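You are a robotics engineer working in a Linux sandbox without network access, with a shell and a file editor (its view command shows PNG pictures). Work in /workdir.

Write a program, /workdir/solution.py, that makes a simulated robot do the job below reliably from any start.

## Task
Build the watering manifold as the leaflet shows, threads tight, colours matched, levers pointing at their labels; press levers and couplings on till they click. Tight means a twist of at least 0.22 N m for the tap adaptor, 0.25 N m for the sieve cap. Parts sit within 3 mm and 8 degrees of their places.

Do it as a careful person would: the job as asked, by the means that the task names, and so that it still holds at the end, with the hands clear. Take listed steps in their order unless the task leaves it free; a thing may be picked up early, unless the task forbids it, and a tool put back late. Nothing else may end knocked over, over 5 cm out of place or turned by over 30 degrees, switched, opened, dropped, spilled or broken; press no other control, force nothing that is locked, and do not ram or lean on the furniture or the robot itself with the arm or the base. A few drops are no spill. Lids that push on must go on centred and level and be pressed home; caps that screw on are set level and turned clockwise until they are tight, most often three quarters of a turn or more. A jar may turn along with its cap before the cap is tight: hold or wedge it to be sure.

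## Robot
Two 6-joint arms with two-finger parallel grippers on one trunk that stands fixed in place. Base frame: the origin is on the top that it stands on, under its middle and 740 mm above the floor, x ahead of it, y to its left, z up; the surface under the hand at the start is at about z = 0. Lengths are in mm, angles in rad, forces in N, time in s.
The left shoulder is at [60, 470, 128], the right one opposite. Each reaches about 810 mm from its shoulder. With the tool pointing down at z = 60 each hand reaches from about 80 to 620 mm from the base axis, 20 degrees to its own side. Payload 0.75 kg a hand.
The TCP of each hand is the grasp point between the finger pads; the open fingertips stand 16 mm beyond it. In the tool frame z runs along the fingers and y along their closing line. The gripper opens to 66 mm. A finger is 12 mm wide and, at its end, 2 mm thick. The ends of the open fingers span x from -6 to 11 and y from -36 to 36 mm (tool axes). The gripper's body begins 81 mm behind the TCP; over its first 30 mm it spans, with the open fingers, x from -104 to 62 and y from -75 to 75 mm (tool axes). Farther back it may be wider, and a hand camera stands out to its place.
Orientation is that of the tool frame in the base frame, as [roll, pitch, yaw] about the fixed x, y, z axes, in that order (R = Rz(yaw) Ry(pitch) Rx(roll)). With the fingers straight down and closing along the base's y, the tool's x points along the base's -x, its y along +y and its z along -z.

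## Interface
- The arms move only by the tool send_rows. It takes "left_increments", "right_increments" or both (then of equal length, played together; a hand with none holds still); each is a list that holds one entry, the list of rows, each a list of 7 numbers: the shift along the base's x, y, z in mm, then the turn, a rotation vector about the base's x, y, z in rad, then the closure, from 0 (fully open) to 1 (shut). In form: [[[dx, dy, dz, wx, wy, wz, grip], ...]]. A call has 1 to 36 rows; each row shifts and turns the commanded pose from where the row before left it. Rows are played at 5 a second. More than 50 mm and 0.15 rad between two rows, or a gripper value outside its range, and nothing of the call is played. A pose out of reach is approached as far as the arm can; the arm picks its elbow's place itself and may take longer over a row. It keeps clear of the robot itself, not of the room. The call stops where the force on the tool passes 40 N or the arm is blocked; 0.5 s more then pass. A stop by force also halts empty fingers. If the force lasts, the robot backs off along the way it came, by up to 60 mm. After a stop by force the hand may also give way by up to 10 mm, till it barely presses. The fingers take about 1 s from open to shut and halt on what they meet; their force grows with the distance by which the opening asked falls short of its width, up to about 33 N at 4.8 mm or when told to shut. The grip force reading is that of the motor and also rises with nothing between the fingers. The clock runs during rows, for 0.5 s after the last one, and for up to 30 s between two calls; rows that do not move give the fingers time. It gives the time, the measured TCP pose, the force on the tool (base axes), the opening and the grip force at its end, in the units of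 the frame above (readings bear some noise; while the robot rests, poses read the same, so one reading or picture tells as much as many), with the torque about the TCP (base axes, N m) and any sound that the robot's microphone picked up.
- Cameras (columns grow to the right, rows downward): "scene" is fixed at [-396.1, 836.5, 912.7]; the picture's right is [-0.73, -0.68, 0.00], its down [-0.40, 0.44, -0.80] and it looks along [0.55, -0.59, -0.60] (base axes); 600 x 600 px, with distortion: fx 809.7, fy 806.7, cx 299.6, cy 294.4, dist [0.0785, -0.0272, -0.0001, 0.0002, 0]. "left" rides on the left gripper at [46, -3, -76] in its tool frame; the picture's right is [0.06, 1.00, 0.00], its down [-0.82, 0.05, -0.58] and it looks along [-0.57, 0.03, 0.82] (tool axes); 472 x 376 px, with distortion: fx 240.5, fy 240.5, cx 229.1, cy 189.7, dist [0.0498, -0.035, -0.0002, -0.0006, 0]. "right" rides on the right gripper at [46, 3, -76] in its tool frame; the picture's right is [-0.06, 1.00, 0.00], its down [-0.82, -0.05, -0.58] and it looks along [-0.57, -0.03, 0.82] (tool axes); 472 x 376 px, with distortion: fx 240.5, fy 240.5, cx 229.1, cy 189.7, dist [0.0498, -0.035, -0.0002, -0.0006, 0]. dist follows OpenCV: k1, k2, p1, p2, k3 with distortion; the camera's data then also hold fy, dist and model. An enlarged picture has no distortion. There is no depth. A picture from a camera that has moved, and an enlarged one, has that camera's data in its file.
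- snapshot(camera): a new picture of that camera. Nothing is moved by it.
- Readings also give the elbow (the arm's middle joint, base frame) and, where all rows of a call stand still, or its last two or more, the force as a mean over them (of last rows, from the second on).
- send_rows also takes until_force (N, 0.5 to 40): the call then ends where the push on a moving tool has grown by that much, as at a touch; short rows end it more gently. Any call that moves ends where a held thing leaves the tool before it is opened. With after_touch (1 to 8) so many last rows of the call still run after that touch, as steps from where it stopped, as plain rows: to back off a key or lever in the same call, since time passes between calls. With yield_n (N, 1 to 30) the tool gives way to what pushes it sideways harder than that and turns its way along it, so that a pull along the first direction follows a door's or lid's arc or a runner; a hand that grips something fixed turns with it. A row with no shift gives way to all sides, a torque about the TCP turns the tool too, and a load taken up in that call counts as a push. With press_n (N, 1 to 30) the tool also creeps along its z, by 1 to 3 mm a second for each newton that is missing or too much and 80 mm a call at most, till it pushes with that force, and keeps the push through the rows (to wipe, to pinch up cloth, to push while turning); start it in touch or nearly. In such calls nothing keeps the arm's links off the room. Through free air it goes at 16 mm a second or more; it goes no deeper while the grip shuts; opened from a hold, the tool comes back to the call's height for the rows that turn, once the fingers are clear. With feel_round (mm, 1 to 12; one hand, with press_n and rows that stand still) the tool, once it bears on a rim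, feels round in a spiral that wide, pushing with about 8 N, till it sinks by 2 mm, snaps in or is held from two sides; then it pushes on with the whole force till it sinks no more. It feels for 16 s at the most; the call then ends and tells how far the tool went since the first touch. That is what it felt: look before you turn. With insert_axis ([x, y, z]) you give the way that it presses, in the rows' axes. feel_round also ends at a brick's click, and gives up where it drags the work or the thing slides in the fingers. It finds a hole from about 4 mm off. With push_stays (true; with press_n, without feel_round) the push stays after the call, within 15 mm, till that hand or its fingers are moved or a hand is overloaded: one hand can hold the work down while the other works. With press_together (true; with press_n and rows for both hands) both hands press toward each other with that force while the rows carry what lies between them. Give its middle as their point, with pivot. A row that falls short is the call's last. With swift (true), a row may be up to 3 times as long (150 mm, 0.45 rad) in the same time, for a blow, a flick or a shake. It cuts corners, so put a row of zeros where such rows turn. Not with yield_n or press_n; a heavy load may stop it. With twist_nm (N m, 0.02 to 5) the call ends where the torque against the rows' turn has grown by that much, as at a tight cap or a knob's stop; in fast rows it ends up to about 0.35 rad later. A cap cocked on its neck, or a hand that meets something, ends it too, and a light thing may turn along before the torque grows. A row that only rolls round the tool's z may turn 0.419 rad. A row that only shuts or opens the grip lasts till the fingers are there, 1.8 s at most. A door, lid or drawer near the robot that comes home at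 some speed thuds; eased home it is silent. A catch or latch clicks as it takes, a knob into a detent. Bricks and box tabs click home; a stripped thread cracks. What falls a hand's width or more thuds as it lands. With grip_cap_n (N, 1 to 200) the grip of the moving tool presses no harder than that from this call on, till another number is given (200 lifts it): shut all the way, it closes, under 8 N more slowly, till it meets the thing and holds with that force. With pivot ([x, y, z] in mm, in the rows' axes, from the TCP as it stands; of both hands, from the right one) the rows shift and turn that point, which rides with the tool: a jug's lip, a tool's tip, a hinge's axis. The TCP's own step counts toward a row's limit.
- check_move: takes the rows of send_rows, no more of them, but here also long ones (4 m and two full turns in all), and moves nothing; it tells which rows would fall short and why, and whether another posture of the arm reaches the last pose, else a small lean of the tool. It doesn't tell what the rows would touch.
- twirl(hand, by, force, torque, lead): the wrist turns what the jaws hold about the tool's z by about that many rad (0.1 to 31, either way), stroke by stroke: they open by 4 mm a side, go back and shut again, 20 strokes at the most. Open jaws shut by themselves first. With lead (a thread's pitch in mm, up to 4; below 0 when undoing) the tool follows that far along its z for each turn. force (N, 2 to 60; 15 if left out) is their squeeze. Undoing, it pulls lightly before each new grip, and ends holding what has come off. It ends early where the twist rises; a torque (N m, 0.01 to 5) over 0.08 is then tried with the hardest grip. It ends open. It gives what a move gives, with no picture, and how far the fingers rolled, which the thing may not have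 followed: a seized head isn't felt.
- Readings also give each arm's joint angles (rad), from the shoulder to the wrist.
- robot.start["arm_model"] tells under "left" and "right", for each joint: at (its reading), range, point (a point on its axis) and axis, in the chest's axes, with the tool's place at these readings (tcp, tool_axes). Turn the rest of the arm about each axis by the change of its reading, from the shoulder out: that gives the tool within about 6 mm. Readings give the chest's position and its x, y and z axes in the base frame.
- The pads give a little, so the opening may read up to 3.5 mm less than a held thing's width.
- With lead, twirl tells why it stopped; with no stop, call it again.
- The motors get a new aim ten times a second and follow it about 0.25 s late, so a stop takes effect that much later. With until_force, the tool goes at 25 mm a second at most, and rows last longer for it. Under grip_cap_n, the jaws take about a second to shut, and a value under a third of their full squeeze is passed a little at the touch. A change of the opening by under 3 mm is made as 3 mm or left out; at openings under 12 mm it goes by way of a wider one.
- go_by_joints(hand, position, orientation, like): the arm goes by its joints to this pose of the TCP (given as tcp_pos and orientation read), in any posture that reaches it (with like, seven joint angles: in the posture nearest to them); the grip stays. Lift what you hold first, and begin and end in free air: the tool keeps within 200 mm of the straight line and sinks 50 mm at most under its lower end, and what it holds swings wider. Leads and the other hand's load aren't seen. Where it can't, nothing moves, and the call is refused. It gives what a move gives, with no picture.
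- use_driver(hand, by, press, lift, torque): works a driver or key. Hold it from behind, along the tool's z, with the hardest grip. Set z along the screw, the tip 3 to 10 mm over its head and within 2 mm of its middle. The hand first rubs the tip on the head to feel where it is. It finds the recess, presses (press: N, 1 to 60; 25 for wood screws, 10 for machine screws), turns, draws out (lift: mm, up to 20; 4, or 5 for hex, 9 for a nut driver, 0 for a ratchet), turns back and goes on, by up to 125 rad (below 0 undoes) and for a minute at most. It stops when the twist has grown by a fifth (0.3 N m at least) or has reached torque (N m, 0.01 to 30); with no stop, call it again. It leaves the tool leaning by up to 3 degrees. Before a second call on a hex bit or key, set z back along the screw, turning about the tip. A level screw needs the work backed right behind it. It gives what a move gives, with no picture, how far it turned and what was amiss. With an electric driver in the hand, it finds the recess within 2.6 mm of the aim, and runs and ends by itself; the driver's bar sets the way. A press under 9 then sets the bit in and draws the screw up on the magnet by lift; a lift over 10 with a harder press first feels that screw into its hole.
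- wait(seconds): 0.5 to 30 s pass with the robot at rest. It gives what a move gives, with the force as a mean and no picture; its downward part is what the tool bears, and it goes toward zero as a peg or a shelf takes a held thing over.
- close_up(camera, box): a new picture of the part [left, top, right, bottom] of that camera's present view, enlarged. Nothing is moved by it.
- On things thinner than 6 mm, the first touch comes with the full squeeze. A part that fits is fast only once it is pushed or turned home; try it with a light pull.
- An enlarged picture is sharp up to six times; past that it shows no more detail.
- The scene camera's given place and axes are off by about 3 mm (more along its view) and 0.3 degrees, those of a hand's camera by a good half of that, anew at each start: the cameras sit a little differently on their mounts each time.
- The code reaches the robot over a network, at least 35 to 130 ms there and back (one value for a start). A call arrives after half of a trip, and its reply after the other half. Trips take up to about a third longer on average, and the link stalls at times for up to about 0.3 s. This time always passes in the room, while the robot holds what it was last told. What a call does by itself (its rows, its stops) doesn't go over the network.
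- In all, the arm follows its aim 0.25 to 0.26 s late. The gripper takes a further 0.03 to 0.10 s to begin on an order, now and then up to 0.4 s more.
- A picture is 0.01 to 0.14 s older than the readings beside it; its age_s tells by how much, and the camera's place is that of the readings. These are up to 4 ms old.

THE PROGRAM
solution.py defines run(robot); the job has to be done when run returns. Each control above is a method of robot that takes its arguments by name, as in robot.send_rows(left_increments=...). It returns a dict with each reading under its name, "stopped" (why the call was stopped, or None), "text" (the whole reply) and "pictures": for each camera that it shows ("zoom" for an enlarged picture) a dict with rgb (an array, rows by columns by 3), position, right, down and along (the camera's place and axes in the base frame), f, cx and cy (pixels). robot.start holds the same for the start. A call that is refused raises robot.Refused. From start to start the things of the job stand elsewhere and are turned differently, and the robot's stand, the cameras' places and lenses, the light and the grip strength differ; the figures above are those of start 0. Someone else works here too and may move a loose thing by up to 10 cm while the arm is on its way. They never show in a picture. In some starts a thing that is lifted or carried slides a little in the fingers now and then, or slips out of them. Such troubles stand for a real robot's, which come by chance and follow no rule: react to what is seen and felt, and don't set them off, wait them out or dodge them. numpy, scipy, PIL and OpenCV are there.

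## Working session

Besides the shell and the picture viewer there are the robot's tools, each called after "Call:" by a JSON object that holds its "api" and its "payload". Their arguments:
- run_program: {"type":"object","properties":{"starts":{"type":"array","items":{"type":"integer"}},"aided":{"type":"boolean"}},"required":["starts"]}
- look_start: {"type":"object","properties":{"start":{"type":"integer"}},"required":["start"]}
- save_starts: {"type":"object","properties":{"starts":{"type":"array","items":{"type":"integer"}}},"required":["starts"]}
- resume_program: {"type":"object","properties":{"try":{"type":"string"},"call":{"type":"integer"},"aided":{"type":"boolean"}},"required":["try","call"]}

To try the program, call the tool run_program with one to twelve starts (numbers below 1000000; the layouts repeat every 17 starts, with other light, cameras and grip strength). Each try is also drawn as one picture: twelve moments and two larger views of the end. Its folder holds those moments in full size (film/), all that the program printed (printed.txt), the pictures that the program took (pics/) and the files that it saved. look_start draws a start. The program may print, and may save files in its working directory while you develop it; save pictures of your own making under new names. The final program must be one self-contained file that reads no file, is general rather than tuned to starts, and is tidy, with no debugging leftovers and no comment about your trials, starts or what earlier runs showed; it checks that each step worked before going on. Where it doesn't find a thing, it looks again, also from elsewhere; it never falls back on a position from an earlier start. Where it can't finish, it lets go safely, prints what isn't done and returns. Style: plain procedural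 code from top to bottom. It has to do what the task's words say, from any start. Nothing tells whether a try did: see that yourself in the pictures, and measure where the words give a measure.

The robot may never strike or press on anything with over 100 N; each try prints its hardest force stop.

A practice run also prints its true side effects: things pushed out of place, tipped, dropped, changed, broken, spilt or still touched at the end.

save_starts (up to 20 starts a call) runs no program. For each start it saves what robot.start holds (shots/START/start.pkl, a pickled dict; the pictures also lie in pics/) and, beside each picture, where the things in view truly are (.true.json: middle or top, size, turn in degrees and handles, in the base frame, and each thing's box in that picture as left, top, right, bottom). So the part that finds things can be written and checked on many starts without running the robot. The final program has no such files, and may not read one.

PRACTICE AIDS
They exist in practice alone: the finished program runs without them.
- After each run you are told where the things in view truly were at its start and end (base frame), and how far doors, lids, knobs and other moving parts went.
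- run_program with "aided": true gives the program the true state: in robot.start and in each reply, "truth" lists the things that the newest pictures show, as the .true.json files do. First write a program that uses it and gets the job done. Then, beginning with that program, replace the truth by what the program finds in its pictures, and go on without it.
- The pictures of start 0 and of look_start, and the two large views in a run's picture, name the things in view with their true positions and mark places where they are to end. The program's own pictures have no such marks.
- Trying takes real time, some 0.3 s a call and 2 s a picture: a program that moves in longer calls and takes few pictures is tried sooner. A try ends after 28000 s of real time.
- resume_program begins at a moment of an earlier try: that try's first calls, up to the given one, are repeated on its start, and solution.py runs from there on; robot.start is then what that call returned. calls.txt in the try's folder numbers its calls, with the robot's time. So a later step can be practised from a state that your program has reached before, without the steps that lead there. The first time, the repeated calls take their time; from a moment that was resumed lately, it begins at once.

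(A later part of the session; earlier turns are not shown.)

```bash
cd /workdir; cat src/f_handle.py src/g_plan.py
```

```text
# ---------------------------------------------------------------- picking up and putting down

# A part's width across the grip, the height on it of the grip's middle, and how far the fingertips reach past that.
GRIPS = {"sieve": (31, 40, 5.5), "cap": (54.4, 14, 8), "valve": (21, 18.5, 3), "adaptor": (37.5, 12, 7),
         "lever": (20, 9, 3.5), "coupling": (30, 14, 6)}
LEVER_LENGTH, HANDLE_WIDTH, FINGERTIP = 46.0, 12.0, 16.0
# How much wider than the part the fingers open.
PLAY = 12.0
# The fingers lean about their closing line; at the tipping lean a quarter turn just keeps the gripper off the table.
PLAIN_LEANS, TIPPING_LEAN = (0.0, -0.25, 0.25, -0.5, 0.5, -0.7, 0.7), 0.66


def tips_left(place):
    """How many quarter turns a part in this pose is from standing upright."""
    return int(round(np.arccos(np.clip(place[2, 2], -1, 1)) / (np.pi / 2)))


def grasps(part, place, leans):
    """Poses of the tool, in the part's frame, that hold it. A lying round part may also be taken from its side."""
    _, height, beyond = GRIPS[part.kind]
    place = pose(axes=levelled(part.kind, place[:3, :3]))
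    sites, rolls = [((0, 0, height), angle) for angle in np.arange(24) * np.pi / 12], (0.0,)
    if part.kind == "lever":
        sites = [(middle, heading(place[:3, 0]) + quarter * np.pi / 2) for quarter in range(0, 4, 2 if tips_left(place) else 1)
                 for middle in ([(0, 0, height), (-24, 0, 8)] if quarter % 2 else [(-13, 0, 8)])]
    elif tips_left(place) == 1:
        sites = [((0, 0, min(height, 28)), heading(place[:3, 2]) + side * np.pi / 2) for side in (-1, 1)]
        rolls = (0.0, -0.3, 0.3)
    floor = apply(place, corners_of(part.solids))[:, 2].min()
    for (middle, angle), lean, roll in product(sites, leans, rolls):
        middle, line = apply(place, middle), turn(Z * angle) @ X
        down = turn(line * lean) @ -Z
        axes = turn(place[:3, 2] * roll) @ np.transpose([np.cross(line, down), line, down])
        drop = 6 * abs(axes[2, 0]) + (GRIPS[part.kind][0] + PLAY) / 2 * abs(axes[2, 1])
        depth = min(beyond, (middle[2] - floor - 3 - drop) / -axes[2, 2])
        yield inverse(place) @ pose(middle + axes[:, 2] * (depth - FINGERTIP), axes)


def breadth(part, grasp):
    """A part's width between the fingers; a lever may also be taken by its ends or by its handle."""
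    if part.kind == "lever" and abs(grasp[0, 1]) > 0.7:
        return LEVER_LENGTH
    if part.kind == "lever" and apply(grasp, FINGERTIP * Z)[0] < -14:
        return HANDLE_WIDTH
    return GRIPS[part.kind][0]


def backed(tool, distance):
    return shifted(tool, -distance * tool[:3, 2])


def room_at(arm, tool, width, bodies, rise=15):
    """The gap that the hand keeps as it comes to a grasp along its fingers and rises from it; -inf if that is out of reach."""
    if not all(reachable(arm, near, 0.03) for near in (tool, backed(tool, 30), shifted(tool, rise * Z))):
        return -np.inf
    balls = hand_balls(min(width + PLAY, 66))
    if (apply(tool, balls[:, :3])[:, 2] - balls[:, 3] < np.where(balls[:, 2] < -70, 6, 0)).any():
        return -np.inf
    way = [backed(tool, back) for back in (0, 12, 28, 48, 70)] + [shifted(tool, height * Z) for height in (15, 30)]
    as_read = links(arm, joints_for(arm, tool))[0]
    return gap(swept(balls, way), bodies, gap(swept(balls, [as_read]), [arm.keep_out], 15))


def strain(arm, tool):
    """How awkward a pose is for the arm, in mm of room that it is worth."""
    joints = joints_for(arm, tool)
    tight = np.maximum(0.4 - np.minimum(joints - LOWEST, HIGHEST - joints), 0).sum()
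    return 25 * tight + 20 * np.arccos(min(-tool[2, 2], 1)) + abs(joints[5] - joints[0])


def alike(first, second):
    return length((first - second)[:3, 3]) < 12 and length(turn_of(inverse(first) @ second)) < 0.35


def clear_grasps(job, part, place, leans, least_room=0.0):
    """The arms and grasps that have room to take a part from a place, the easiest first. leans holds each hand's."""
    bodies, options = bodies_of(job, part), []
    for hand in leans:
        arm = job.arms[hand]
        for grasp in grasps(part, place, leans[hand]):
            tool = place @ grasp
            room = room_at(arm, tool, breadth(part, grasp), bodies)
            if room > least_room and not any(taker is arm and alike(tool, failed) for taker, failed in job.failed_grasps):
                variety = 4 * job.setbacks * job.dice.random()
                options.append((strain(arm, tool) - room - 3 * min(room, 5) + variety, arm, grasp))
    return [option[1:] for option in sorted(options, key=lambda option: option[0])]


def look_at(job, arm, part, reach):
    """Finds a known part anew in the hand's camera, within reach mm of where it was."""
    middle = middle_of(part.solids, part.place)
    view = zoom(job, arm.hand, middle, 28 + reach)
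    if not view:
        return False
    others = view["hand"] + near_to(bodies_of(job, part), middle)
    yaw = 1e-3 if part.kind != "lever" and tips_left(part.place) != 1 else 0.015 * reach
    place, score = match(view, part.solids, part.place, others, [reach, reach, 2, 1e-3, 1e-3, yaw],
                         reach * view["f"] / length(middle - view["camera"][:3, 3]), 0.5)
    if score > 0.47:
        part.place = place
    return score > 0.47


def held_pose(arm):
    return tool_pose(arm) @ arm.load.in_hand


def holds(arm):
    return arm.load is not None and -4.5 < arm.width - arm.load.width < 2.5


def look_in_hand(job, arm):
    """Measures how the held part sits between the fingers, in which it may have slid. Tells whether it was seen there."""
    part, tool = arm.load, tool_pose(arm)
    if not holds(arm):
        raise Trouble(f"the {part.kind} has slipped out of the fingers")
    start, about = tool @ part.gripped, pose(apply(tool, (0, 0, 8)), tool[:3, :3])
    view = zoom(job, arm.hand, middle_of(part.solids, start), 0.63 * length(np.ptp(corners_of(part.solids), axis=0)))
    others = view["hand"] + [job.fixtures["board"]]
    place, score = match(view, part.solids, start, others, [1.5, 1.5, 1.5, 0.01, 0.015, 0.01], 12, 0.3, about)
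    if score < 0.65:
        slid, slid_score = match(view, part.solids, start, others, [5, 1.5, 5, 0.02, 0.2, 0.02], 50, 0.3, about)
        if slid_score > max(score + 0.15, 0.55):
            place, score, part.gripped = slid, slid_score, inverse(tool) @ slid
    if score > 0.45:
        part.in_hand = inverse(tool) @ place
    return score > 0.45


def close_on(job, arm, part):
    arm.load = part
    part.gripped = part.in_hand = inverse(tool_pose(arm)) @ part.place
    set_opening(job, arm, 0)
    if not holds(arm):
        raise Trouble(f"the fingers closed to {arm.width} mm on the {part.kind}")


def pick(job, arm, part, grasp):
    """Takes a part with this grasp, looking again on the way down in case it has been moved."""
    take_turn(job, arm.hand)
    part.width, tool = breadth(part, grasp), part.place @ grasp
    arm.opening = min(part.width + PLAY, 66)
    job.failed_grasps.append((arm, tool))
    travel(job, arm, raised(arm, tool, 70, -tool[:3, 2]))
    for reach, back in ((22, 30), (5, 8)):
        if not look_at(job, arm, part, reach):
            forget(job, part)
            job.lost = middle_of(part.solids, part.place)
            raise Trouble(f"the {part.kind} is no longer where it was")
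        move(job, arm, raised(arm, part.place @ grasp, back, -tool[:3, 2]))
    settle(job, arm, part.place @ grasp)
    if length((tool_pose(arm) - part.place @ grasp)[:3, 3]) > 5:
        raise Trouble(f"the hand doesn't get down to the {part.kind}")
    part.origin = part.place
    close_on(job, arm, part)
    part.in_hand[1, 3] = inverse(grasp)[1, 3]
    job.failed_grasps.pop()


def lift(job, arm):
    move(job, arm, raised(arm, tool_pose(arm), 30))
    look_in_hand(job, arm)


def draw_back(job, arm, opening):
    """Takes the push off, opens the fingers so far and draws them away."""
    ease_off(job, arm)
    set_opening(job, arm, opening, True)
    tool = tool_pose(arm)
    move(job, arm, raised(arm, tool, 45, -tool[:3, 2]))


def let_go(job, arm):
    part = arm.load
    part.place, arm.load = held_pose(arm), None
    draw_back(job, arm, part.width + PLAY)


def sink(job, arm, goal, highest, free):
    """Lowers the tool step by step over a pose till something bears it. Down to free it is in free air."""
    for height in np.arange(highest, -11, -2.5):
        creep(job, arm, shifted(goal, height * Z), height < free)
        if arm.push > TOUCH:
            break


def put_down(job, arm, place):
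    """Sets the held part on the table, levelled as far as the hand has room for that."""
    part, bodies = arm.load, bodies_of(job)
    planned = place @ inverse(part.in_hand)
    travel(job, arm, raised(arm, planned, 35))
    look_in_hand(job, arm)
    goal = place @ inverse(part.in_hand)
    if room_at(arm, goal, part.width, bodies) < 0:
        goal = resting(part.solids, (planned @ part.in_hand)[:3, :3], middle_of(part.solids, place)) @ inverse(part.in_hand)
    move(job, arm, shifted(goal, 6 * Z))
    sink(job, arm, goal, 3, 0)
    let_go(job, arm)
    part.place = shifted(place, (part.place[:3, 3] - place[:3, 3]) * [1, 1, 0])


def free_spots(job, part, arms):
    """Free spots on the table, first those that are handy for all these arms."""
    bodies = bodies_of(job, part)
    spots = [np.array((x, y, 0.0)) for x in range(100, 420, 25) for y in range(-400, 401, 25)]
    spots.sort(key=lambda spot: max(max(abs(length((spot - arm.shoulder)[:2]) - 400), 30) for arm in arms)
               + 0.1 * length(spot - part.place[:3, 3]))
    return (spot for spot in spots if gap(np.array([(*spot[:2], z, 30) for z in (6, 30)]), bodies) > 12)


def set_downs(job, arm, part, grasp, axes, taker):
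    """Poses with these axes, at any heading, in which an arm with this grasp can set a part on the table."""
    bodies = bodies_of(job, part)
    for spot in islice(free_spots(job, part, [arm, taker]), 24):
        places = [resting(part.solids, turn(Z * yaw) @ axes, spot) for yaw in np.arange(16) * np.pi / 8]
        options = [(room_at(arm, place @ grasp, breadth(part, grasp), bodies), place) for place in places]
        options = sorted(((strain(arm, place @ grasp) - room, place) for room, place in options if room > 9), key=lambda option: option[0])
        round_on_top = part.kind != "lever" and abs(axes[2, 2]) > 0.9
        yield from (place for _, place in options[:1 if round_on_top else None])


# ---------------------------------------------------------------- bringing a part to the arm that can fit it

def seat_pose(job, seat, board=None):
    return (job.fixtures["board"][1] if board is None else board) @ pose((*seat.spot, seat.home))


def seating(job, arm, part, grasp, seat, least_room=0.0):
    """The easiest turn of a part on its seat for an arm that holds it with this grasp; None if there is none."""
    bodies, options = bodies_of(job, part), []
    for yaw in [0.0] if part.kind == "lever" else np.arange(16) * np.pi / 8:
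        turning = pose(axes=turn(Z * yaw))
        tool = seat_pose(job, seat) @ turning @ grasp
        room = room_at(arm, tool, GRIPS[part.kind][0], bodies, seat.entry - seat.home + 14)
        if room > least_room:
            options.append((strain(arm, tool) + 2 * abs(wrapped(heading(-tool[:3, 0]))) - room, turning))
    return min(options, key=lambda option: option[0], default=(0, None))[1]


def can_fit(job, arm, part, grasp, seat):
    return breadth(part, grasp) == GRIPS[part.kind][0] and seating(job, arm, part, grasp, seat) is not None


def seat_leans(job, part, seat):
    """The hands that can put a part on this seat, each with the leans of the fingers at which it can."""
    leans = {hand: [lean for lean in PLAIN_LEANS[:1 if seat.twist else 3]
                    if any(can_fit(job, arm, part, grasp, seat) for grasp in islice(grasps(part, np.eye(4), [lean]), 6))]
             for hand, arm in job.arms.items()}
    return {hand: leans[hand] for hand in HANDS if leans[hand]}


def direct_way(job, part, place, seat):
    """An arm and a grasp that take a part from a place straight to its seat, or None. Every other try shuns tight spots."""
    tight = job.setbacks % 2 and not on_seat(job, part, seat)
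    ways = clear_grasps(job, part, place, seat.leans, 6.0 * tight) if tips_left(place) == 0 else []
    return next(((arm, grasp) for arm, grasp in ways if can_fit(job, arm, part, grasp, seat)), None)


def tippings(job, part, place, hands):
    """Arms and grasps that can turn a part a quarter toward upright, with the axes that it then has."""
    axes = levelled(part.kind, place[:3, :3])
    ways = [(arm, grasp, turn(unit(axes @ grasp[:3, 1] * [1, 1, 0]) * -np.pi / 2) @ axes)
            for arm, grasp in clear_grasps(job, part, place, dict.fromkeys(hands, [TIPPING_LEAN]))]
    return [way for way in ways if tips_left(way[2]) < tips_left(place)]


def remoteness(job, part, place, seat):
    """A rank for how much handling a part at this place still needs."""
    tips = tips_left(place)
    if tips == 0:
        return 0 if direct_way(job, part, place, seat) else 1
    return 3 * tips + (-1 if tippings(job, part, place, seat.leans) else 0 if tippings(job, part, place, HANDS) else 1)


def plan_move(job, part, seat):
    """A part with an arm, a grasp and a place on the table that leave it as near as may be to a direct way; or None."""
    moves = [way for hand in HANDS for way in tippings(job, part, part.place, [hand])[:1]]
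    for hand in HANDS:
        moves += [(*way, levelled(part.kind, part.place[:3, :3]))
                  for way in clear_grasps(job, part, part.place, {hand: PLAIN_LEANS})[:3]]
    best, rank = None, remoteness(job, part, part.place, seat)
    for (arm, grasp, axes), taker in product(moves, list(seat.leans) + [None]):
        for place in set_downs(job, arm, part, grasp, axes, job.arms.get(taker, arm)):
            if rank <= max(3 * tips_left(axes) - 1, 0):
                break
            new_rank = remoteness(job, part, place, seat)
            if new_rank < rank:
                best, rank = (part, arm, grasp, place), new_rank
    return best


def plan_clearing(job, part):
    """A loose neighbour of a part that is hemmed in, with an arm, a grasp and a place to set it out of the way."""
    middle = middle_of(part.solids, part.place)
    distances = [length(middle_of(other.solids, other.place) - middle) for other in job.parts]
    for other in (job.parts[number] for number in np.argsort(distances)[1:] if distances[number] < 110):
        axes = levelled(other.kind, other.place[:3, :3])
        for arm, grasp in clear_grasps(job, other, other.place, dict.fromkeys(HANDS, PLAIN_LEANS))[:3]:
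            for place in set_downs(job, arm, other, grasp, axes, arm):
                if length(place[:3, 3] - middle) > 140:
                    return other, arm, grasp, place
    job.failed_grasps.clear()
    raise Trouble(f"no way is clear to take the {part.kind}")


def choose(job, seat):
    """The handiest of the parts that suit a seat."""
    if not any(part.key == seat.key for part in job.parts):
        search_everywhere(job, True)
    parts = [part for part in job.parts if part.key == seat.key]
    if not parts:
        raise Trouble(f"no {seat.name} is to be seen")
    seat.leans = seat_leans(job, parts[0], seat)
    if not seat.leans:
        raise Trouble(f"the seat of the {seat.name} is out of reach")
    trusted = sorted(parts, key=lambda part: -part.score)[:job.needed[seat.key]]
    return min(trusted, key=lambda part: (not on_seat(job, part, seat), remoteness(job, part, part.place, seat),
                                          min(length(part.place[:3, 3] - job.arms[hand].shoulder) for hand in seat.leans)))


def on_seat(job, part, seat):
    local = inverse(seat_pose(job, seat)) @ part.place
    return length(local[:2, 3]) < 6 and local[2, 2] > 0.95 and -4 < local[2, 3] < seat.entry - seat.home + 4


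def fetch(job, part, seat):
    """Stands a part up and hands it over by way of the table as needed; returns the arm that then holds it."""
    for _ in range(8):
        way = direct_way(job, part, part.place, seat)
        if way:
            pick(job, way[0], part, way[1])
            return way[0]
        moved, arm, grasp, place = plan_move(job, part, seat) or plan_clearing(job, part)
        pick(job, arm, moved, grasp)
        lift(job, arm)
        put_down(job, arm, place)
    raise Trouble(f"the {part.kind} could not be brought within reach")
```

```bash
cd /workdir; cat src/h_build.py; cat lib.py; cat m7.py; cat devlog.py; cat mk.sh
```

```text
# ---------------------------------------------------------------- fitting the parts

# The leaflet's steps. For each part: the heights of its underside where it meets its seat, under which it has surely
# found that, and when it is home; and the twist reading (N m) at which its thread is surely tight.
STEPS = [("sieve", SOCKET_TOP, 60.0, 50.8, 0), ("cap", SOCKET_TOP, 82.2, 74.3, 0.45),
         ("valve", NECK_TOP, 60.0, 54.2, 0), ("adaptor", 68.0, 66.3, 58.5, 0.42),
         ("lever", STEM_TOP, 40.0, 35.2, 0), ("coupling", 101.5, 87.0, 81.0, 0)]
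# The parts that are pressed on, with the height of the face on which the fingertips bear.
PRESSED = {"lever": 16.0, "coupling": 36.1}
STROKE_END = 2.65
# Where to aim, try after try, if a part doesn't go in.
NUDGES = [(0, 0), (0, 0), (1, 0), (-1, 0), (0, 1), (0, -1), (0, 0), (2, 0), (-2, 0),
          (1.3, 1.3), (-1.3, -1.3), (1.3, -1.3), (-1.3, 1.3)]


def list_seats(job):
    """All seats in the leaflet's order; within a step, those farthest from the arms come first."""
    seats = []
    for kind, entry, engaged, home, twist in STEPS:
        spots = {"plain": (0, SOCKET_Y)} if kind in ("sieve", "cap") else {
            colour: (STEM_X * (kind == "lever"), y) for colour, y in OUTLET_Y.items()}
        step = [SimpleNamespace(key=(kind, colour if kind in PRESSED else "plain"), spot=spot, twist=twist,
                                entry=entry, engaged=engaged, home=home,
                                name=kind if colour == "plain" else f"{kind} of the {colour} outlet")
                for colour, spot in spots.items()]
        seats += sorted(step, key=lambda seat: abs(seat_pose(job, seat)[1, 3]))
    return seats


def sight_seat(job, arm, seat, hiding):
    """The seat's pose as the hand's camera sees the board from here, or else as the calibration has it."""
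    solids, board = job.fixtures["board"]
    spot = apply(board, (*seat.spot, seat.entry))
    view = zoom(job, arm.hand, spot, 70)
    if view:
        place, share, _ = fit(view, solids, board, view["hand"] + hiding, [2, 2, 1] + [0.002] * 3, pose(spot), 16)
        board = place if share > 0.35 else board
    return seat_pose(job, seat, board)


def set_on(job, arm, seat):
    """Lowers the held part onto its seat, guided by the hand's camera. Returns the seat's pose."""
    part, entry = arm.load, seat.entry - seat.home
    turning = seating(job, arm, part, inverse(part.in_hand), seat, -3)
    if turning is None:
        raise Trouble(f"the {part.kind} sits badly in the hand")
    travel(job, arm, raised(arm, seat_pose(job, seat) @ turning @ inverse(part.in_hand), entry + 35))
    look_in_hand(job, arm)
    move(job, arm, raised(arm, seat_pose(job, seat) @ turning @ inverse(part.in_hand), entry + 12))
    for nudge in NUDGES:
        if not look_in_hand(job, arm):
            raise Trouble(f"the {part.kind} is not seen as it should be in the hand")
        home = sight_seat(job, arm, seat, [(part.solids, held_pose(arm))])
        goal = shifted(home, (*nudge, 0)) @ turning @ inverse(part.in_hand)
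        job.clicked = False
        sink(job, arm, goal, entry + 8, entry - 1)
        if held_pose(arm)[2, 3] - home[2, 3] < seat.engaged - seat.home:
            return home
        ease_off(job, arm)
        move(job, arm, raised(arm, goal, entry + 11))
    raise Trouble(f"the {part.kind} doesn't go onto its seat")


def comes_off(job, arm):
    """Whether a light pull lifts the held part off its seat."""
    start = tool_pose(arm)
    for height in np.arange(2, 15, 2):
        creep(job, arm, shifted(start, height * Z), True)
        if arm.push < -TOUCH:
            ease_off(job, arm)
            return False
    return True


def press_home(job, arm, part):
    """Presses a part down with the fingertips on its top, ever harder till it clicks."""
    top = apply(part.place, (0, 0, PRESSED[part.kind]))
    axes = plumb(arm, top)[:3, :3]
    if room_at(arm, pose(top + FINGERTIP * Z, axes), part.width, bodies_of(job, part)) < 2:
        axes = tool_pose(arm)[:3, :3]
    goal = pose(top - FINGERTIP * axes[:, 2], axes)
    settle(job, arm, shifted(goal, 4 * Z))
    set_opening(job, arm, 0)
    sink(job, arm, goal, 1.5, 0)
    for force in range(7, 38, 3):
        if job.clicked or arm.push > 30:
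            break
        send(job, arm, [bearing(arm, pose((*goal[:2, 3], tool_pose(arm)[2, 3]), axes), force)] * 2, True)
    draw_back(job, arm, part.width + PLAY)
    if not job.clicked:
        raise Trouble(f"the {part.kind} doesn't click home")


def plumb(arm, spot):
    """The tool's pose if it stood upright over a spot, at its present height and heading."""
    tool = tool_pose(arm)
    return pose((*spot[:2], tool[2, 3]), turn(Z * (heading(tool[:3, 1]) - np.pi / 2)) @ DOWN)


def grip_anew(job, arm, home):
    """Lets go of the part on its thread, turns the hand back and takes hold again."""
    part = arm.load
    part.place, arm.load = shifted(home, np.clip(held_pose(arm)[2, 3] - home[2, 3], 0, 7) * Z), None
    _, height, beyond = GRIPS[part.kind]
    level = part.place[2, 3] + height + FINGERTIP - beyond
    ease_off(job, arm)
    set_opening(job, arm, part.width + PLAY)
    settle(job, arm, pose((*home[:2, 3], level), plumb(arm, home[:, 3])[:3, :3]))
    aim = arm.joints + arm.slack
    send(job, arm, [np.append(aim[:5], roll) for roll in np.arange(aim[5], -STROKE_END - 0.07, -0.14)], False)
    settle(job, arm, pose((*home[:2, 3], level), plumb(arm, home[:, 3])[:3, :3]))
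    close_on(job, arm, part)


def screw_tight(job, arm, seat, home):
    """Turns the held part clockwise under a light push, stroke by stroke, till the twist shows that it is tight."""
    if tool_pose(arm)[2, 2] > -np.cos(0.05):
        grip_anew(job, arm, home)
    turned_by, firm = 0.0, 0
    while turned_by < 32:
        if arm.joints[5] > STROKE_END:
            grip_anew(job, arm, home)
        step = min(0.26, STROKE_END + 0.08 - arm.joints[5]) if arm.twist < 0.16 else 0.05
        aim = bearing(arm, plumb(arm, home[:, 3]), 3)
        aim[5] = arm.joints[5] + arm.slack[5] + step
        send(job, arm, [aim], True)
        turned_by, firm = turned_by + step, firm + (arm.twist > seat.twist - 0.1)
        if arm.twist > seat.twist and firm > 1 or firm > 9:
            return
    raise Trouble(f"the {arm.load.kind} doesn't come tight")


def sight_seated(job, arm, part, seat, least_score=0.4):
    """How far a part lies off its home, as a pose, if the hand's camera sees it on its seat."""
    home = sight_seat(job, arm, seat, [(part.solids, part.place)])
    start = shifted(home, Z * np.clip(part.place[2, 3] - home[2, 3], 0, 20))
    solids, board = job.fixtures["board"]
    view = zoom(job, arm.hand, middle_of(part.solids, start), 45)
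    if not view:
        return None
    others = view["hand"] + [(solids, home @ inverse(seat_pose(job, seat)) @ board)]
    place, score = match(view, part.solids, start, others, [0.7, 0.7, 8, 0.02, 0.02, 0.05], 45, 0.15)
    return inverse(home) @ place if score > least_score else None


def inspect(job, arm, part, seat):
    """Looks whether a part that was let go sits home on its seat, from other sides too if it doesn't seem to."""
    start, seen = tool_pose(arm), False
    for roll in (0, 0.8, -0.8):
        if roll:
            higher = raised(arm, start, 25, -start[:3, 2]) @ pose(axes=turn(Z * roll))
            if not reachable(arm, higher):
                continue
            travel(job, arm, higher)
        miss = sight_seated(job, arm, part, seat)
        if miss is not None:
            part.place, seen = seat_pose(job, seat) @ miss, True
            if length(miss[:2, 3]) < 2 and -3 < miss[2, 3] < 2.5 and length(turn_of(miss)[:3 if part.kind == "lever" else 2]) < 0.1:
                return
    if not seen:
        forget(job, part)
        job.lost = seat_pose(job, seat)[:3, 3]
    raise Trouble(f"the {part.kind} is not " + ("home" if seen else "seen on its seat"))


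def install(job, seat):
    job.seat = seat
    part = choose(job, seat)
    seated = on_seat(job, part, seat)
    arm = fetch(job, part, seat)
    if seated and not comes_off(job, arm):
        home = sight_seat(job, arm, seat, [(part.solids, held_pose(arm))])
    else:
        lift(job, arm)
        home = set_on(job, arm, seat)
    if seat.twist:
        screw_tight(job, arm, seat, home)
    let_go(job, arm)
    if part.kind in PRESSED and not job.clicked:
        part.place[:2, 3] = home[:2, 3]
        press_home(job, arm, part)
    inspect(job, arm, part, seat)
    forget(job, part)
    job.needed[seat.key] -= 1
    job.parts = [other for other in job.parts if job.needed[other.key]]
    solids, board = job.fixtures["board"]
    fitted = [solid(body["colour"], body["points"] + (*seat.spot, seat.home)) for body in part.solids]
    job.fixtures["board"] = (solids + fitted, board)


# ---------------------------------------------------------------- the whole job

def empty_hand(job, arm):
    """Lets go of what a hand holds where that is borne, or else sets it on the table."""
    part = arm.load
    if not holds(arm):
        forget(job, part)
        job.lost, arm.load = tool_pose(arm)[:3, 3] * [1, 1, 0], None
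        set_opening(job, arm, part.width + PLAY)
        return
    part.place = held_pose(arm)
    lowest = apply(part.place, corners_of(part.solids))[:, 2].min()
    if lowest < 3 or on_seat(job, part, job.seat) and lowest < job.seat.engaged + 1:
        let_go(job, arm)
        return
    move(job, arm, raised(arm, tool_pose(arm), 20))
    axes = levelled(part.kind, part.place[:3, :3])
    place = next(set_downs(job, arm, part, inverse(part.in_hand), axes, arm), part.origin)
    put_down(job, arm, place)


def search_seat(job, seat):
    """Looks whether a part that has gone astray sits on its seat."""
    home = seat_pose(job, seat)
    arm = take_turn(job, nearest_hand(job, home[:3, 3]))
    yaw = heading(home[:3, 3] - arm.shoulder)
    look_from(job, arm, home[:3, 3] - turn(Z * yaw) @ (70 * X), yaw, False, home[:3, 3])
    for height in (0, seat.entry - seat.home):
        part = make_part(seat.key, shifted(home, height * Z), 1.0)
        miss = sight_seated(job, arm, part, seat, 0.6)
        if miss is not None:
            part.place = home @ miss
            if on_seat(job, part, seat):
                job.parts.append(part)
                return


def recover(job):
    """Empties the hands after some trouble, draws them up, and looks for a part that has gone astray."""
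    for arm in job.arms.values():
        if arm.load:
            empty_hand(job, arm)
        if tool_pose(arm)[2, 3] < 130:
            draw_back(job, arm, max(arm.opening, 25))
    if job.lost is not None:
        if length((job.lost - seat_pose(job, job.seat)[:3, 3])[:2]) < 60:
            search_seat(job, job.seat)
        search_around(job, job.lost)
        job.lost = None


def persist(job, name, step, *arguments):
    """Tries a step till it works, setting things right in between. Tells whether it did."""
    for job.setbacks in range(8):
        try:
            if job.setbacks:
                recover(job)
            step(job, *arguments)
            return True
        except (Trouble, job.robot.Refused) as trouble:
            print(f"{name}: {trouble}")
    return False


def prepare(job):
    """Calibrates both arms on the board and finds what stands on the table."""
    views = []
    for hand in HANDS:
        views += find_board(job, take_turn(job, hand))
        find_bystanders(job, views)
        views += survey(job, hand, SURVEY_VIEWS)
    find_bystanders(job, views)
    search_everywhere(job, False)


def finish(job):
    for arm in job.arms.values():
        if arm.load:
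            empty_hand(job, arm)
        park(job, arm)


def run(robot):
    arms = {hand: make_arm(robot, hand) for hand in HANDS}
    feet = {hand: (ARM_FOOT, pose(arm.shoulder * [1, 1, 0])) for hand, arm in arms.items()}
    job = SimpleNamespace(robot=robot, arms=arms, fixtures={"post": (POST, pose()), **feet}, parts=[], needed=dict(COUNTS),
                          sightings=[], lighting={}, seat=None, lost=None, clicked=False, failed_grasps=[],
                          dice=np.random.default_rng(1))
    undone = ["everything"]
    if persist(job, "looking round", prepare):
        seats = list_seats(job)
        while seats and persist(job, seats[0].name, install, seats[0]):
            seats.pop(0)
        undone = [seat.name for seat in seats]
    persist(job, "taking the hands away", finish)
    print("Not done: " + ", ".join(undone) if undone else "The manifold is built.")
import glob,os,pickle
for _f in sorted(glob.glob('/workdir/src/*.py')): exec(compile(open(_f).read(),_f,'exec'))
np.set_printoptions(precision=3,suppress=True,linewidth=170)
from mont import mont
if os.path.exists('v/m1.png'): os.remove('v/m1.png')
def load(d): return pickle.load(open(d+'/log.pkl','rb'))
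def show(view,items,sc=1):
    im=np.clip(view['rgb'],0,255).astype(np.uint8).copy()
    if sc!=1: im=cv2.resize(im,None,fx=sc,fy=sc,interpolation=cv2.INTER_CUBIC)
    for P,col in items:
        if len(P)==0: continue
        for u in (project(view,P)+.5)*sc-.5:
            if abs(u).max()<4000: cv2.circle(im,(int(u[0]*8),int(u[1]*8)),7,col,-1,cv2.LINE_AA,3)
    return im
def devload(d): return pickle.load(open(d+'/dev.pkl','rb'))
def fat(bodies): return [(BOARD+[solid(*x) for x in k[1]] if k[0]=='board+' else (BOARD if k=='board' else SHAPES[k]) if not isinstance(k,list) else [solid(*x) for x in k],p) for k,p in bodies]
def getview(d,log,n):
    p=dict(log[n][2]['pictures']['zoom']);t=log[n][3];p['rgb']=cv2.imread(picfile(d,log,n))[:,:,::-1].copy()
    v=make_view(p,[t['lighting']] if 'lighting' in t else lighting_of(d,log,t['name']),False);v.update(camera=t['camera'],hand=fat(t['hand']),eye=t['eye'],name=t['name'],n=n,bodies=fat(t['bodies']));return v
def drawfit(v,solids,place,others,im=None,text=''):
    P,N,C,O=outline(v,solids,place,others)
    ok=np.zeros(len(P),bool)
    if len(P): off,ok=find_edges(v,project(v,P),N,C,2.);ok&=abs(off)<1.5
    im=show(v if im is None else {**v,'rgb':im},[(P[ok],(0,255,0)),(P[~ok],(255,0,255))])
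    if text: cv2.putText(im,text,(3,14),0,.5,(0,255,255),1)
    return im
def drawcover(v,im,bodies,col=(0,255,255)):
    cs,_=cv2.findContours(cover(v,bodies).astype(np.uint8),cv2.RETR_LIST,cv2.CHAIN_APPROX_NONE);cv2.drawContours(im,cs,-1,col,1);return im
import json,re
def truths(s):
    out=[]
    for f in glob.glob(f'/workdir/shots/{s%17}/pics/*.true.json'):
        for t in json.load(open(f))['things']:
            if not any(length(np.array(t['centre'])-o['centre'])<5 for o in out): out.append(t)
    return out
def cmp_parts(d):
    s=int(d.split('start')[1]);D=devload(d);T=truths(s)
    for key,pl,f in D['job']['parts']:
        m=middle_of(SHAPES[key],pl);t=min(T,key=lambda t:length(m-t['centre']))
        print(key,m.round(1),t['name'],(m-t['centre']).round(1), 'yaw',round(np.degrees(heading(pl[:3,2] if key[0]=='coupling' else pl[:3,0]))),t['yaw'])
def sheet(d,pick,out='v/m1.png',cols=6,scale=.53):
    log=load(d);D=devload(d);ims=[]
    for k,n,spot,(key,pl,sc),t in [x for x in D['notes'] if x[0]=='identify']:
        if not pick(n,spot,key,sc): continue
        v=getview(d,log,n);tx=f'{n} {key and key[0]} {sc:.2f} {spot[:2].round()} {t:.1f}s'
        im=drawfit(v,SHAPES[key],pl,v['hand']+v['bodies'],text=tx) if key else drawfit(v,[],np.eye(4),[],text=tx)
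        ims.append(drawcover(v,im,v['hand']))
    mont(ims,out,cols,scale,1.2)

def picfile(d,log,n):
    if os.path.exists(f'{d}/p{n:04d}.jpg'): return f'{d}/p{n:04d}.jpg'
    F=sorted(glob.glob(d+'/pics/*_zoom.png'),key=lambda f:int(os.path.basename(f).split('_')[0]));K=[i for i,e in enumerate(log) if e[0]=='close_up']
    return F[len(F)-len(K)+K.index(n)]
def refine(make,g,names,cases,passes=3,prior=3.):
    """cases: dicts view, place, others, spread, about"""
    g=dict(g)
    for it in range(passes):
        S=make(g);D=[make({**g,n:g[n]+.05}) for n in names];A=np.eye(len(names))/prior**2;b=np.zeros(len(names));sh=[]
        for c in cases:
            v=c['view'];c['place'],s,_=fit(v,S,c['place'],c['others'],c['spread'],c.get('about'));sh.append(s);c['share']=s
            P,N,C,O=outline(v,S,c['place'],c['others'])
            if len(P)<12 or s<.3: continue
            u=project(v,P);off,ok=find_edges(v,u,N,C,4. if it<passes-1 else 3.)
            def sup(S,pl):
                r=np.zeros(len(P))
                for o in np.unique(O):
                    q=apply(pl,S[o]['points']);r[O==o]=(N[O==o]@project(v,q).T).max(1)
                return r
            r0=sup(S,c['place']);ok&=abs(r0-(u*N).sum(1))<.5
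            J=np.array([(sup(d,c['place'])-r0)/.05 for d in D]).T
            ab=c.get('about',c['place'])
            K=np.array([(sup(S,ab@pose(e[:3],turn(e[3:]))@inverse(ab)@c['place'])-r0)/1e-3 for e in np.eye(6)*1e-3]).T
            w=ok/(1+(off/1.5)**2)
            H=K.T@(K*w[:,None])+np.diag(np.maximum(c['spread'],1e-5)**-2.);JK=J.T@(K*w[:,None])
            A+=J.T@(J*w[:,None])-JK@np.linalg.solve(H,JK.T);b+=J.T@(w*off)-JK@np.linalg.solve(H,K.T@(w*off))
        d=np.linalg.solve(A,b)
        for n,e in zip(names,d): g[n]=round(float(g[n]+np.clip(e,-1.5,1.5)),2)
        print('share',np.mean(sh).round(3),'step',abs(d).max().round(2))
    return g
def fits(d,ns,out='v/m1.png',cols=4,scale=.8,gain=1.3):
    log=load(d);D=devload(d);ims=[]
    for n in ns:
        v=getview(d,log,n);F=[f for f in D['fits'] if f['n']==n];im=v['rgb'].astype(np.uint8)
        last={}
        for f in F: last[str(f['key'])[:30]]=f
        for f in last.values(): im=drawfit(v,fat([(f['key'],0)])[0][0],f['place'],fat(f['others']),im)
        cv2.putText(im,f"{n} "+' '.join('%.2f'%f['share'] for f in last.values()),(3,14),0,.5,(0,255,255),1)
        im=drawcover(v,im,v['hand'])
        ims.append(cv2.resize(im,(376,376)) if im.shape[0]==600 else im)
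    mont(ims,out,cols,scale,gain)
def restore(d,n=None):
    """job as at call n (default: the end)"""
    log=load(d);D=devload(d);n=len(log)-1 if n is None else n
    arms={h:SimpleNamespace(**a,load=None) for h,a in D['job']['arms'].items()}
    r=next(e[2] for e in log[n::-1] if 'left_tcp_pos' in e[2])
    for a in arms.values(): read(a,r)
    t=next(e[3] for e in log[n::-1] if e[3] and 'bodies' in e[3])
    names=list(D['job']['fixtures']);B=t['bodies'];F=fat(B[-len(names):])
    parts=[make_part(k,p,1.) for k,p in B[:-len(names)]]
    return SimpleNamespace(robot=SimpleNamespace(start=log[0][2]),arms=arms,fixtures=dict(zip(names,F)),parts=parts,needed=dict(COUNTS),lost=None,failed_grasps=[],setbacks=0,dice=np.random.default_rng(1),seat=None)
def explain(job,arm,goal):
    balls, bodies, start = hand_balls(max(arm.width, arm.opening)), bodies_of(job) + [arm.keep_out], tool_pose(arm)
    print('start',start[:3,3],arm.joints,'goal',goal[:3,3],joints_for(arm,goal),'ends gap',gap(swept(balls, [start]), bodies),gap(swept(balls, [goal]), bodies))
    for height, radius in [(h, r) for h in (110, 150, 190, 230) for r in (900, 480, 400, 320)] + [(320, 400)]:
        corners = swing(arm, start, goal, height, radius)
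        if not corners: print(height,radius,None);continue
        bad=[]
        print(height,radius,len(corners),round(gap(swept(balls, paced(corners, 18)), bodies, 25),1),bad[:1])

_LT={}
def lighting_of(d,log,name):
    if (d,name) not in _LT:
        L=[]
        for n,e in enumerate(log[:200]):
            if e[0]=='close_up' and e[1]['camera']==name and e[1]['box'][:2]==[0,0] and e[1]['box'][2]>470:
                p=dict(e[2]['pictures']['zoom']);p['rgb']=cv2.imread(picfile(d,log,n))[:,:,::-1].copy();make_view(p,L,True)
        _LT[d,name]=L
    return _LT[d,name]


# DEV: drops held parts on purpose, to practise finding them again
_T = SimpleNamespace(rng=None, cut=None, drops=0, last=-99)
_follow0 = follow
def follow(job, arm, path, touching=False):
    if arm.load and len(path) > 8 and job.setbacks < 2 and _T.rng.random() < _T.p[arm.load.kind]:
        cut = int(len(path) * _T.rng.uniform(0.15, 1.0))
        robot = job.robot
        def send_rows(**k):
            rows = list(k.values())[0][0]
            if len(rows) < 36:
                for row in range(max(len(rows) - 2, 0), len(rows)): rows[row] = rows[row][:6] + [1 - (arm.load.width + 14) / 66 if arm.load.width < 50 else 0.0]
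            return robot.send_rows(**k)
        job.robot = SimpleNamespace(send_rows=send_rows)
        try: _follow0(job, arm, path[:cut + 1], touching)
        finally: job.robot = robot
        set_opening(job, arm, 66)
        say('DROP', arm.load.key, 'from', held_pose(arm)[:3, 3], 'board', (inverse(job.fixtures['board'][1]) @ held_pose(arm))[:3, 3])
        set_opening(job, arm, 0)
        raise Trouble('dropped')
    _follow0(job, arm, path, touching)
def _probe(robot):
    arms = {hand: make_arm(robot, hand) for hand in HANDS}; res = []
    def rows_to(a, b, g): return np.append(b[:3, 3] - a[:3, 3], turn_of(b[:3, :3] @ a[:3, :3].T)).tolist() + [g]
    for hand, arm in arms.items():
        for az in (-2.2, -1.2, -0.7, -0.3, 0.3, 0.7, 1.2):
            az *= SIDE[hand]
            arm.aim = pose(arm.shoulder * [1, 1, 0] + turn(Z * az) @ (240 * X) + 200 * Z, turn(Z * az) @ DOWN)
            try: robot.go_by_joints(hand=hand, position=arm.aim[:3, 3].tolist(), orientation=Rotation.from_matrix(arm.aim[:3, :3]).as_euler('xyz').tolist())
            except robot.Refused: continue
            for z in (25, 55):
                for yaw in np.arange(-4, 5) * 0.35:
                    P = [pose(arm.shoulder * [1, 1, 0] + turn(Z * az) @ (r * X) + z * Z, turn(Z * (az + yaw)) @ DOWN) for r in np.arange(235, 95, -4)]
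                    r = robot.r.check_move(**{hand + '_increments': [[rows_to(a, b, 0.25) for a, b in zip([arm.aim] + P, P)]]})
                    res.append(((hand, az, z, yaw), r['text']))
    _pk.dump(res, open('exp.pkl', 'wb'))
def main(robot):
    if abs(robot.start['left_tcp_pos'][1] - 102) < 0.2 and abs(robot.start['left_tcp_pos'][0] - 337.4) < 0.2: return _probe(robot)
    _T.rng = np.random.default_rng(int(abs(robot.start['left_tcp_pos'][0]) * 10))
    _T.p = dict(sieve=0.7, cap=0.7, valve=0.3, adaptor=0.3, lever=0.4, coupling=0.25)
    arms = {hand: make_arm(robot, hand) for hand in HANDS}
    feet = {hand: (ARM_FOOT, pose(arm.shoulder * [1, 1, 0])) for hand, arm in arms.items()}
    job = SimpleNamespace(robot=robot, arms=arms, fixtures={"post": (POST, pose()), **feet}, parts=[], needed=dict(COUNTS),
                          sightings=[], lighting={}, seat=None, lost=None, clicked=False, failed_grasps=[], dice=np.random.default_rng(1))
    undone = []
    if persist(job, "looking round", prepare):
        for seat in list_seats(job):
            if any(u.spot[1] == seat.spot[1] and u.key[0] == 'adaptor' and seat.key[0] == 'coupling' for u in undone): continue
            if not persist(job, seat.name, install, seat):
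                undone.append(seat); say('GIVE UP', seat.name); picture(job, 'scene')
                persist(job, "taking the hands away", finish); job.needed[seat.key] -= 1
    persist(job, "taking the hands away", finish)
    print("Not done: " + ", ".join(u.name for u in undone) if undone else "The manifold is built.")


# ---------------------------------------------------------------- DEV ONLY
import pickle as _pk, time as _tm, traceback as _tb
np.set_printoptions(precision=2, suppress=True, linewidth=200)
class _Log:
    def __init__(s, robot):
        s.r = robot; s.start = robot.start; s.Refused = robot.Refused; s.log = []; s.n = 0; s.time = 0; s.truth = robot.start.get('truth')
        s.log.append(('start', {}, s.strip(robot.start), None))
    def strip(s, r):
        o = {k: v for k, v in r.items() if k != 'pictures'}
        o['pictures'] = {c: {k: v for k, v in p.items() if k != 'rgb'} for c, p in r.get('pictures', {}).items()}
        return o
    def __getattr__(s, name):
        def f(**kw):
            r = getattr(s.r, name)(**kw); s.n += 1; s.time = r.get('time', s.time); s.truth = r.get('truth', s.truth); s.last = r
            s.log.append((name, kw, s.strip(r), {}))
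            for l in r['text'].split('\n'):
                if any(w in l for w in ('sound', 'heard', 'click', 'thud', 'crack', 'reach', 'stopped')) and l != 'heard: snap': say('   !!', l[:200])
            return r
        return f
_D = SimpleNamespace(L=None, fits=[], notes=[], job=None)
import builtins as _bi
def say(*a):
    with open('say.txt', 'a') as f: _bi.print('[%d %.0fs]' % (_D.L.n, _D.L.time), *a, file=f)
def print(*a):
    say('PRINT', *a); _D.last_print = a[0][:60]
def _slim(bodies):
    out = []
    for s, p in bodies:
        k = [k for k, v in list(SHAPES.items()) + [('board', BOARD)] if v is s]
        if len(s) >= len(BOARD) and s[0] is BOARD[0] and not k: out.append((('board+', [(x['colour'], x['points'][::1].astype(np.float32)) for x in s[len(BOARD):]]), p)); continue
        out.append((k[0] if k else [(x['colour'], x['points']) for x in s], p))
    return out
_picture = picture
def picture(job, camera, box=None):
    v = _picture(job, camera, box); v['n'] = _D.L.n; _D.job = job
    _D.L.log[-1][3].update(camera=v['camera'], lighting=np.median(job.lighting[camera] or [WOOD], axis=0).tolist(), name=camera, hand=_slim(v['hand']), eye=v.get('eye'), bodies=_slim(bodies_of(job)))
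    return v
_fit = fit
def fit(view, solids, start, others, spread, about=None, reach=6.0):
    r = _fit(view, solids, start, others, spread, about, reach)
    _D.fits.append(dict(n=view['n'], key=_slim([(solids, 0)])[0][0], start=start, others=_slim(others), spread=spread, about=about, reach=reach, place=r[0], share=r[1]))
    return r
_identify = identify
def identify(job, view, spot, keys, fallen, *a):
    t = _tm.process_time(); r = _identify(job, view, spot, keys, fallen, *a)
    _D.notes.append(('identify', view['n'], spot, r, _tm.process_time() - t)); return r
def _wrap(name, show):
    f = globals()[name]
    def g(*a, **k):
        t = _tm.process_time(); r = f(*a, **k); say(name, *show(r, *a, **k), *(['cpu %.0f' % (_tm.process_time() - t)] if _tm.process_time() - t > 5 else [])); return r
    globals()[name] = g
def _rel(job, arm):
    return (inverse(job.fixtures['board'][1]) @ held_pose(arm))[:3, 3]
_wrap('prepare', lambda r, job: (missing(job), len(job.parts), sorted(job.fixtures)))
_wrap('choose', lambda r, job, seat: ('=====', seat.name, r.place[:3, 3], seat.leans))
for _n in ('plan_move', 'plan_clearing'): _wrap(_n, lambda r, *a: (r[0].key, r[1].hand, r[3][:3, 3], 'tips', tips_left(r[3]), 'q', joints_for(r[1], r[3] @ r[2])) if r else ('none',))
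_wrap('pick', lambda r, job, arm, part, grasp: (arm.hand, part.place[:3, 3], 'w', arm.width, 'q', arm.joints))
_wrap('look_in_hand', lambda r, job, arm: (' ', r, arm.load.in_hand[:3, 3], arm.load.in_hand[:3, 2], round(_D.fits[-1]['share'], 2)))
_wrap('sight_seat', lambda r, job, arm, seat, h: (' ', r[:3, 3] - seat_pose(job, seat)[:3, 3], round(_D.fits[-1]['share'], 2)))
_wrap('put_down', lambda r, job, arm, place: (place[:3, 3],))
_wrap('sink', lambda r, job, arm, goal, *a: ('  h %.1f' % (tool_pose(arm) - goal)[2, 3], _rel(job, arm) if arm.load else '', 'off', (tool_pose(arm) - goal)[:2, 3], arm.push))
_wrap('press_home', lambda r, job, arm, part: ([(e[2][arm.hand + '_ft_force'][2], e[2].get('heard')) if e[2].get('heard') else e[2][arm.hand + '_ft_force'][2] for e in _D.L.log[-9:-1] if e[0] == 'send_rows'],))
_wrap('comes_off', lambda r, job, arm: (r, arm.push))
_wrap('grip_anew', lambda r, job, arm, home: (_rel(job, arm), arm.width))
_wrap('screw_tight', lambda r, job, arm, *a: (_rel(job, arm), [e[2][arm.hand + '_moment'][2] for e in _D.L.log[-8:] if e[0] == 'send_rows']))
_wrap('sight_seated', lambda r, job, arm, part, seat, *a: (seat.name, *((None,) if r is None else (r[:3, 3], turn_of(r))), round(_D.fits[-1]['share'], 2)))
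_wrap('recover', lambda r, job: (missing(job),))
_note = note_part
def note_part(job, key, place, score):
    r = _note(job, key, place, score)
    if r and job.seat: say('note_part', key, middle_of(SHAPES[key], place), 'up', place[2, :3], round(score, 2))
    return r
_run = globals().get('main') or run
def run(robot):
    _D.L = L = _Log(robot)
    try:
        _run(L)
    except Exception:
        say('CRASH', _tb.format_exc(limit=-6)); _bi.print('CRASH')
    finally:
        j = _D.job
        _pk.dump(L.log, open('log.pkl', 'wb'))
        _pk.dump(dict(fits=_D.fits, notes=_D.notes, job=j and dict(arms={h: {k: v for k, v in vars(a).items() if k != 'load'} for h, a in j.arms.items()}, fixtures={k: v[1] for k, v in j.fixtures.items()},
                 parts=[(p.key, p.place, p.score) for p in j.parts], sightings=j.sightings)), open('dev.pkl', 'wb'))
        say('end; cpu %.0f' % _tm.process_time()); _bi.print(getattr(_D, 'last_print', ''))
#!/bin/bash
cd /workdir; cat src/*.py "$@" devlog.py > solution.py; python3 -c "import solution" && python3 -m pyflakes solution.py 2>/dev/null | grep -v redefinition
```

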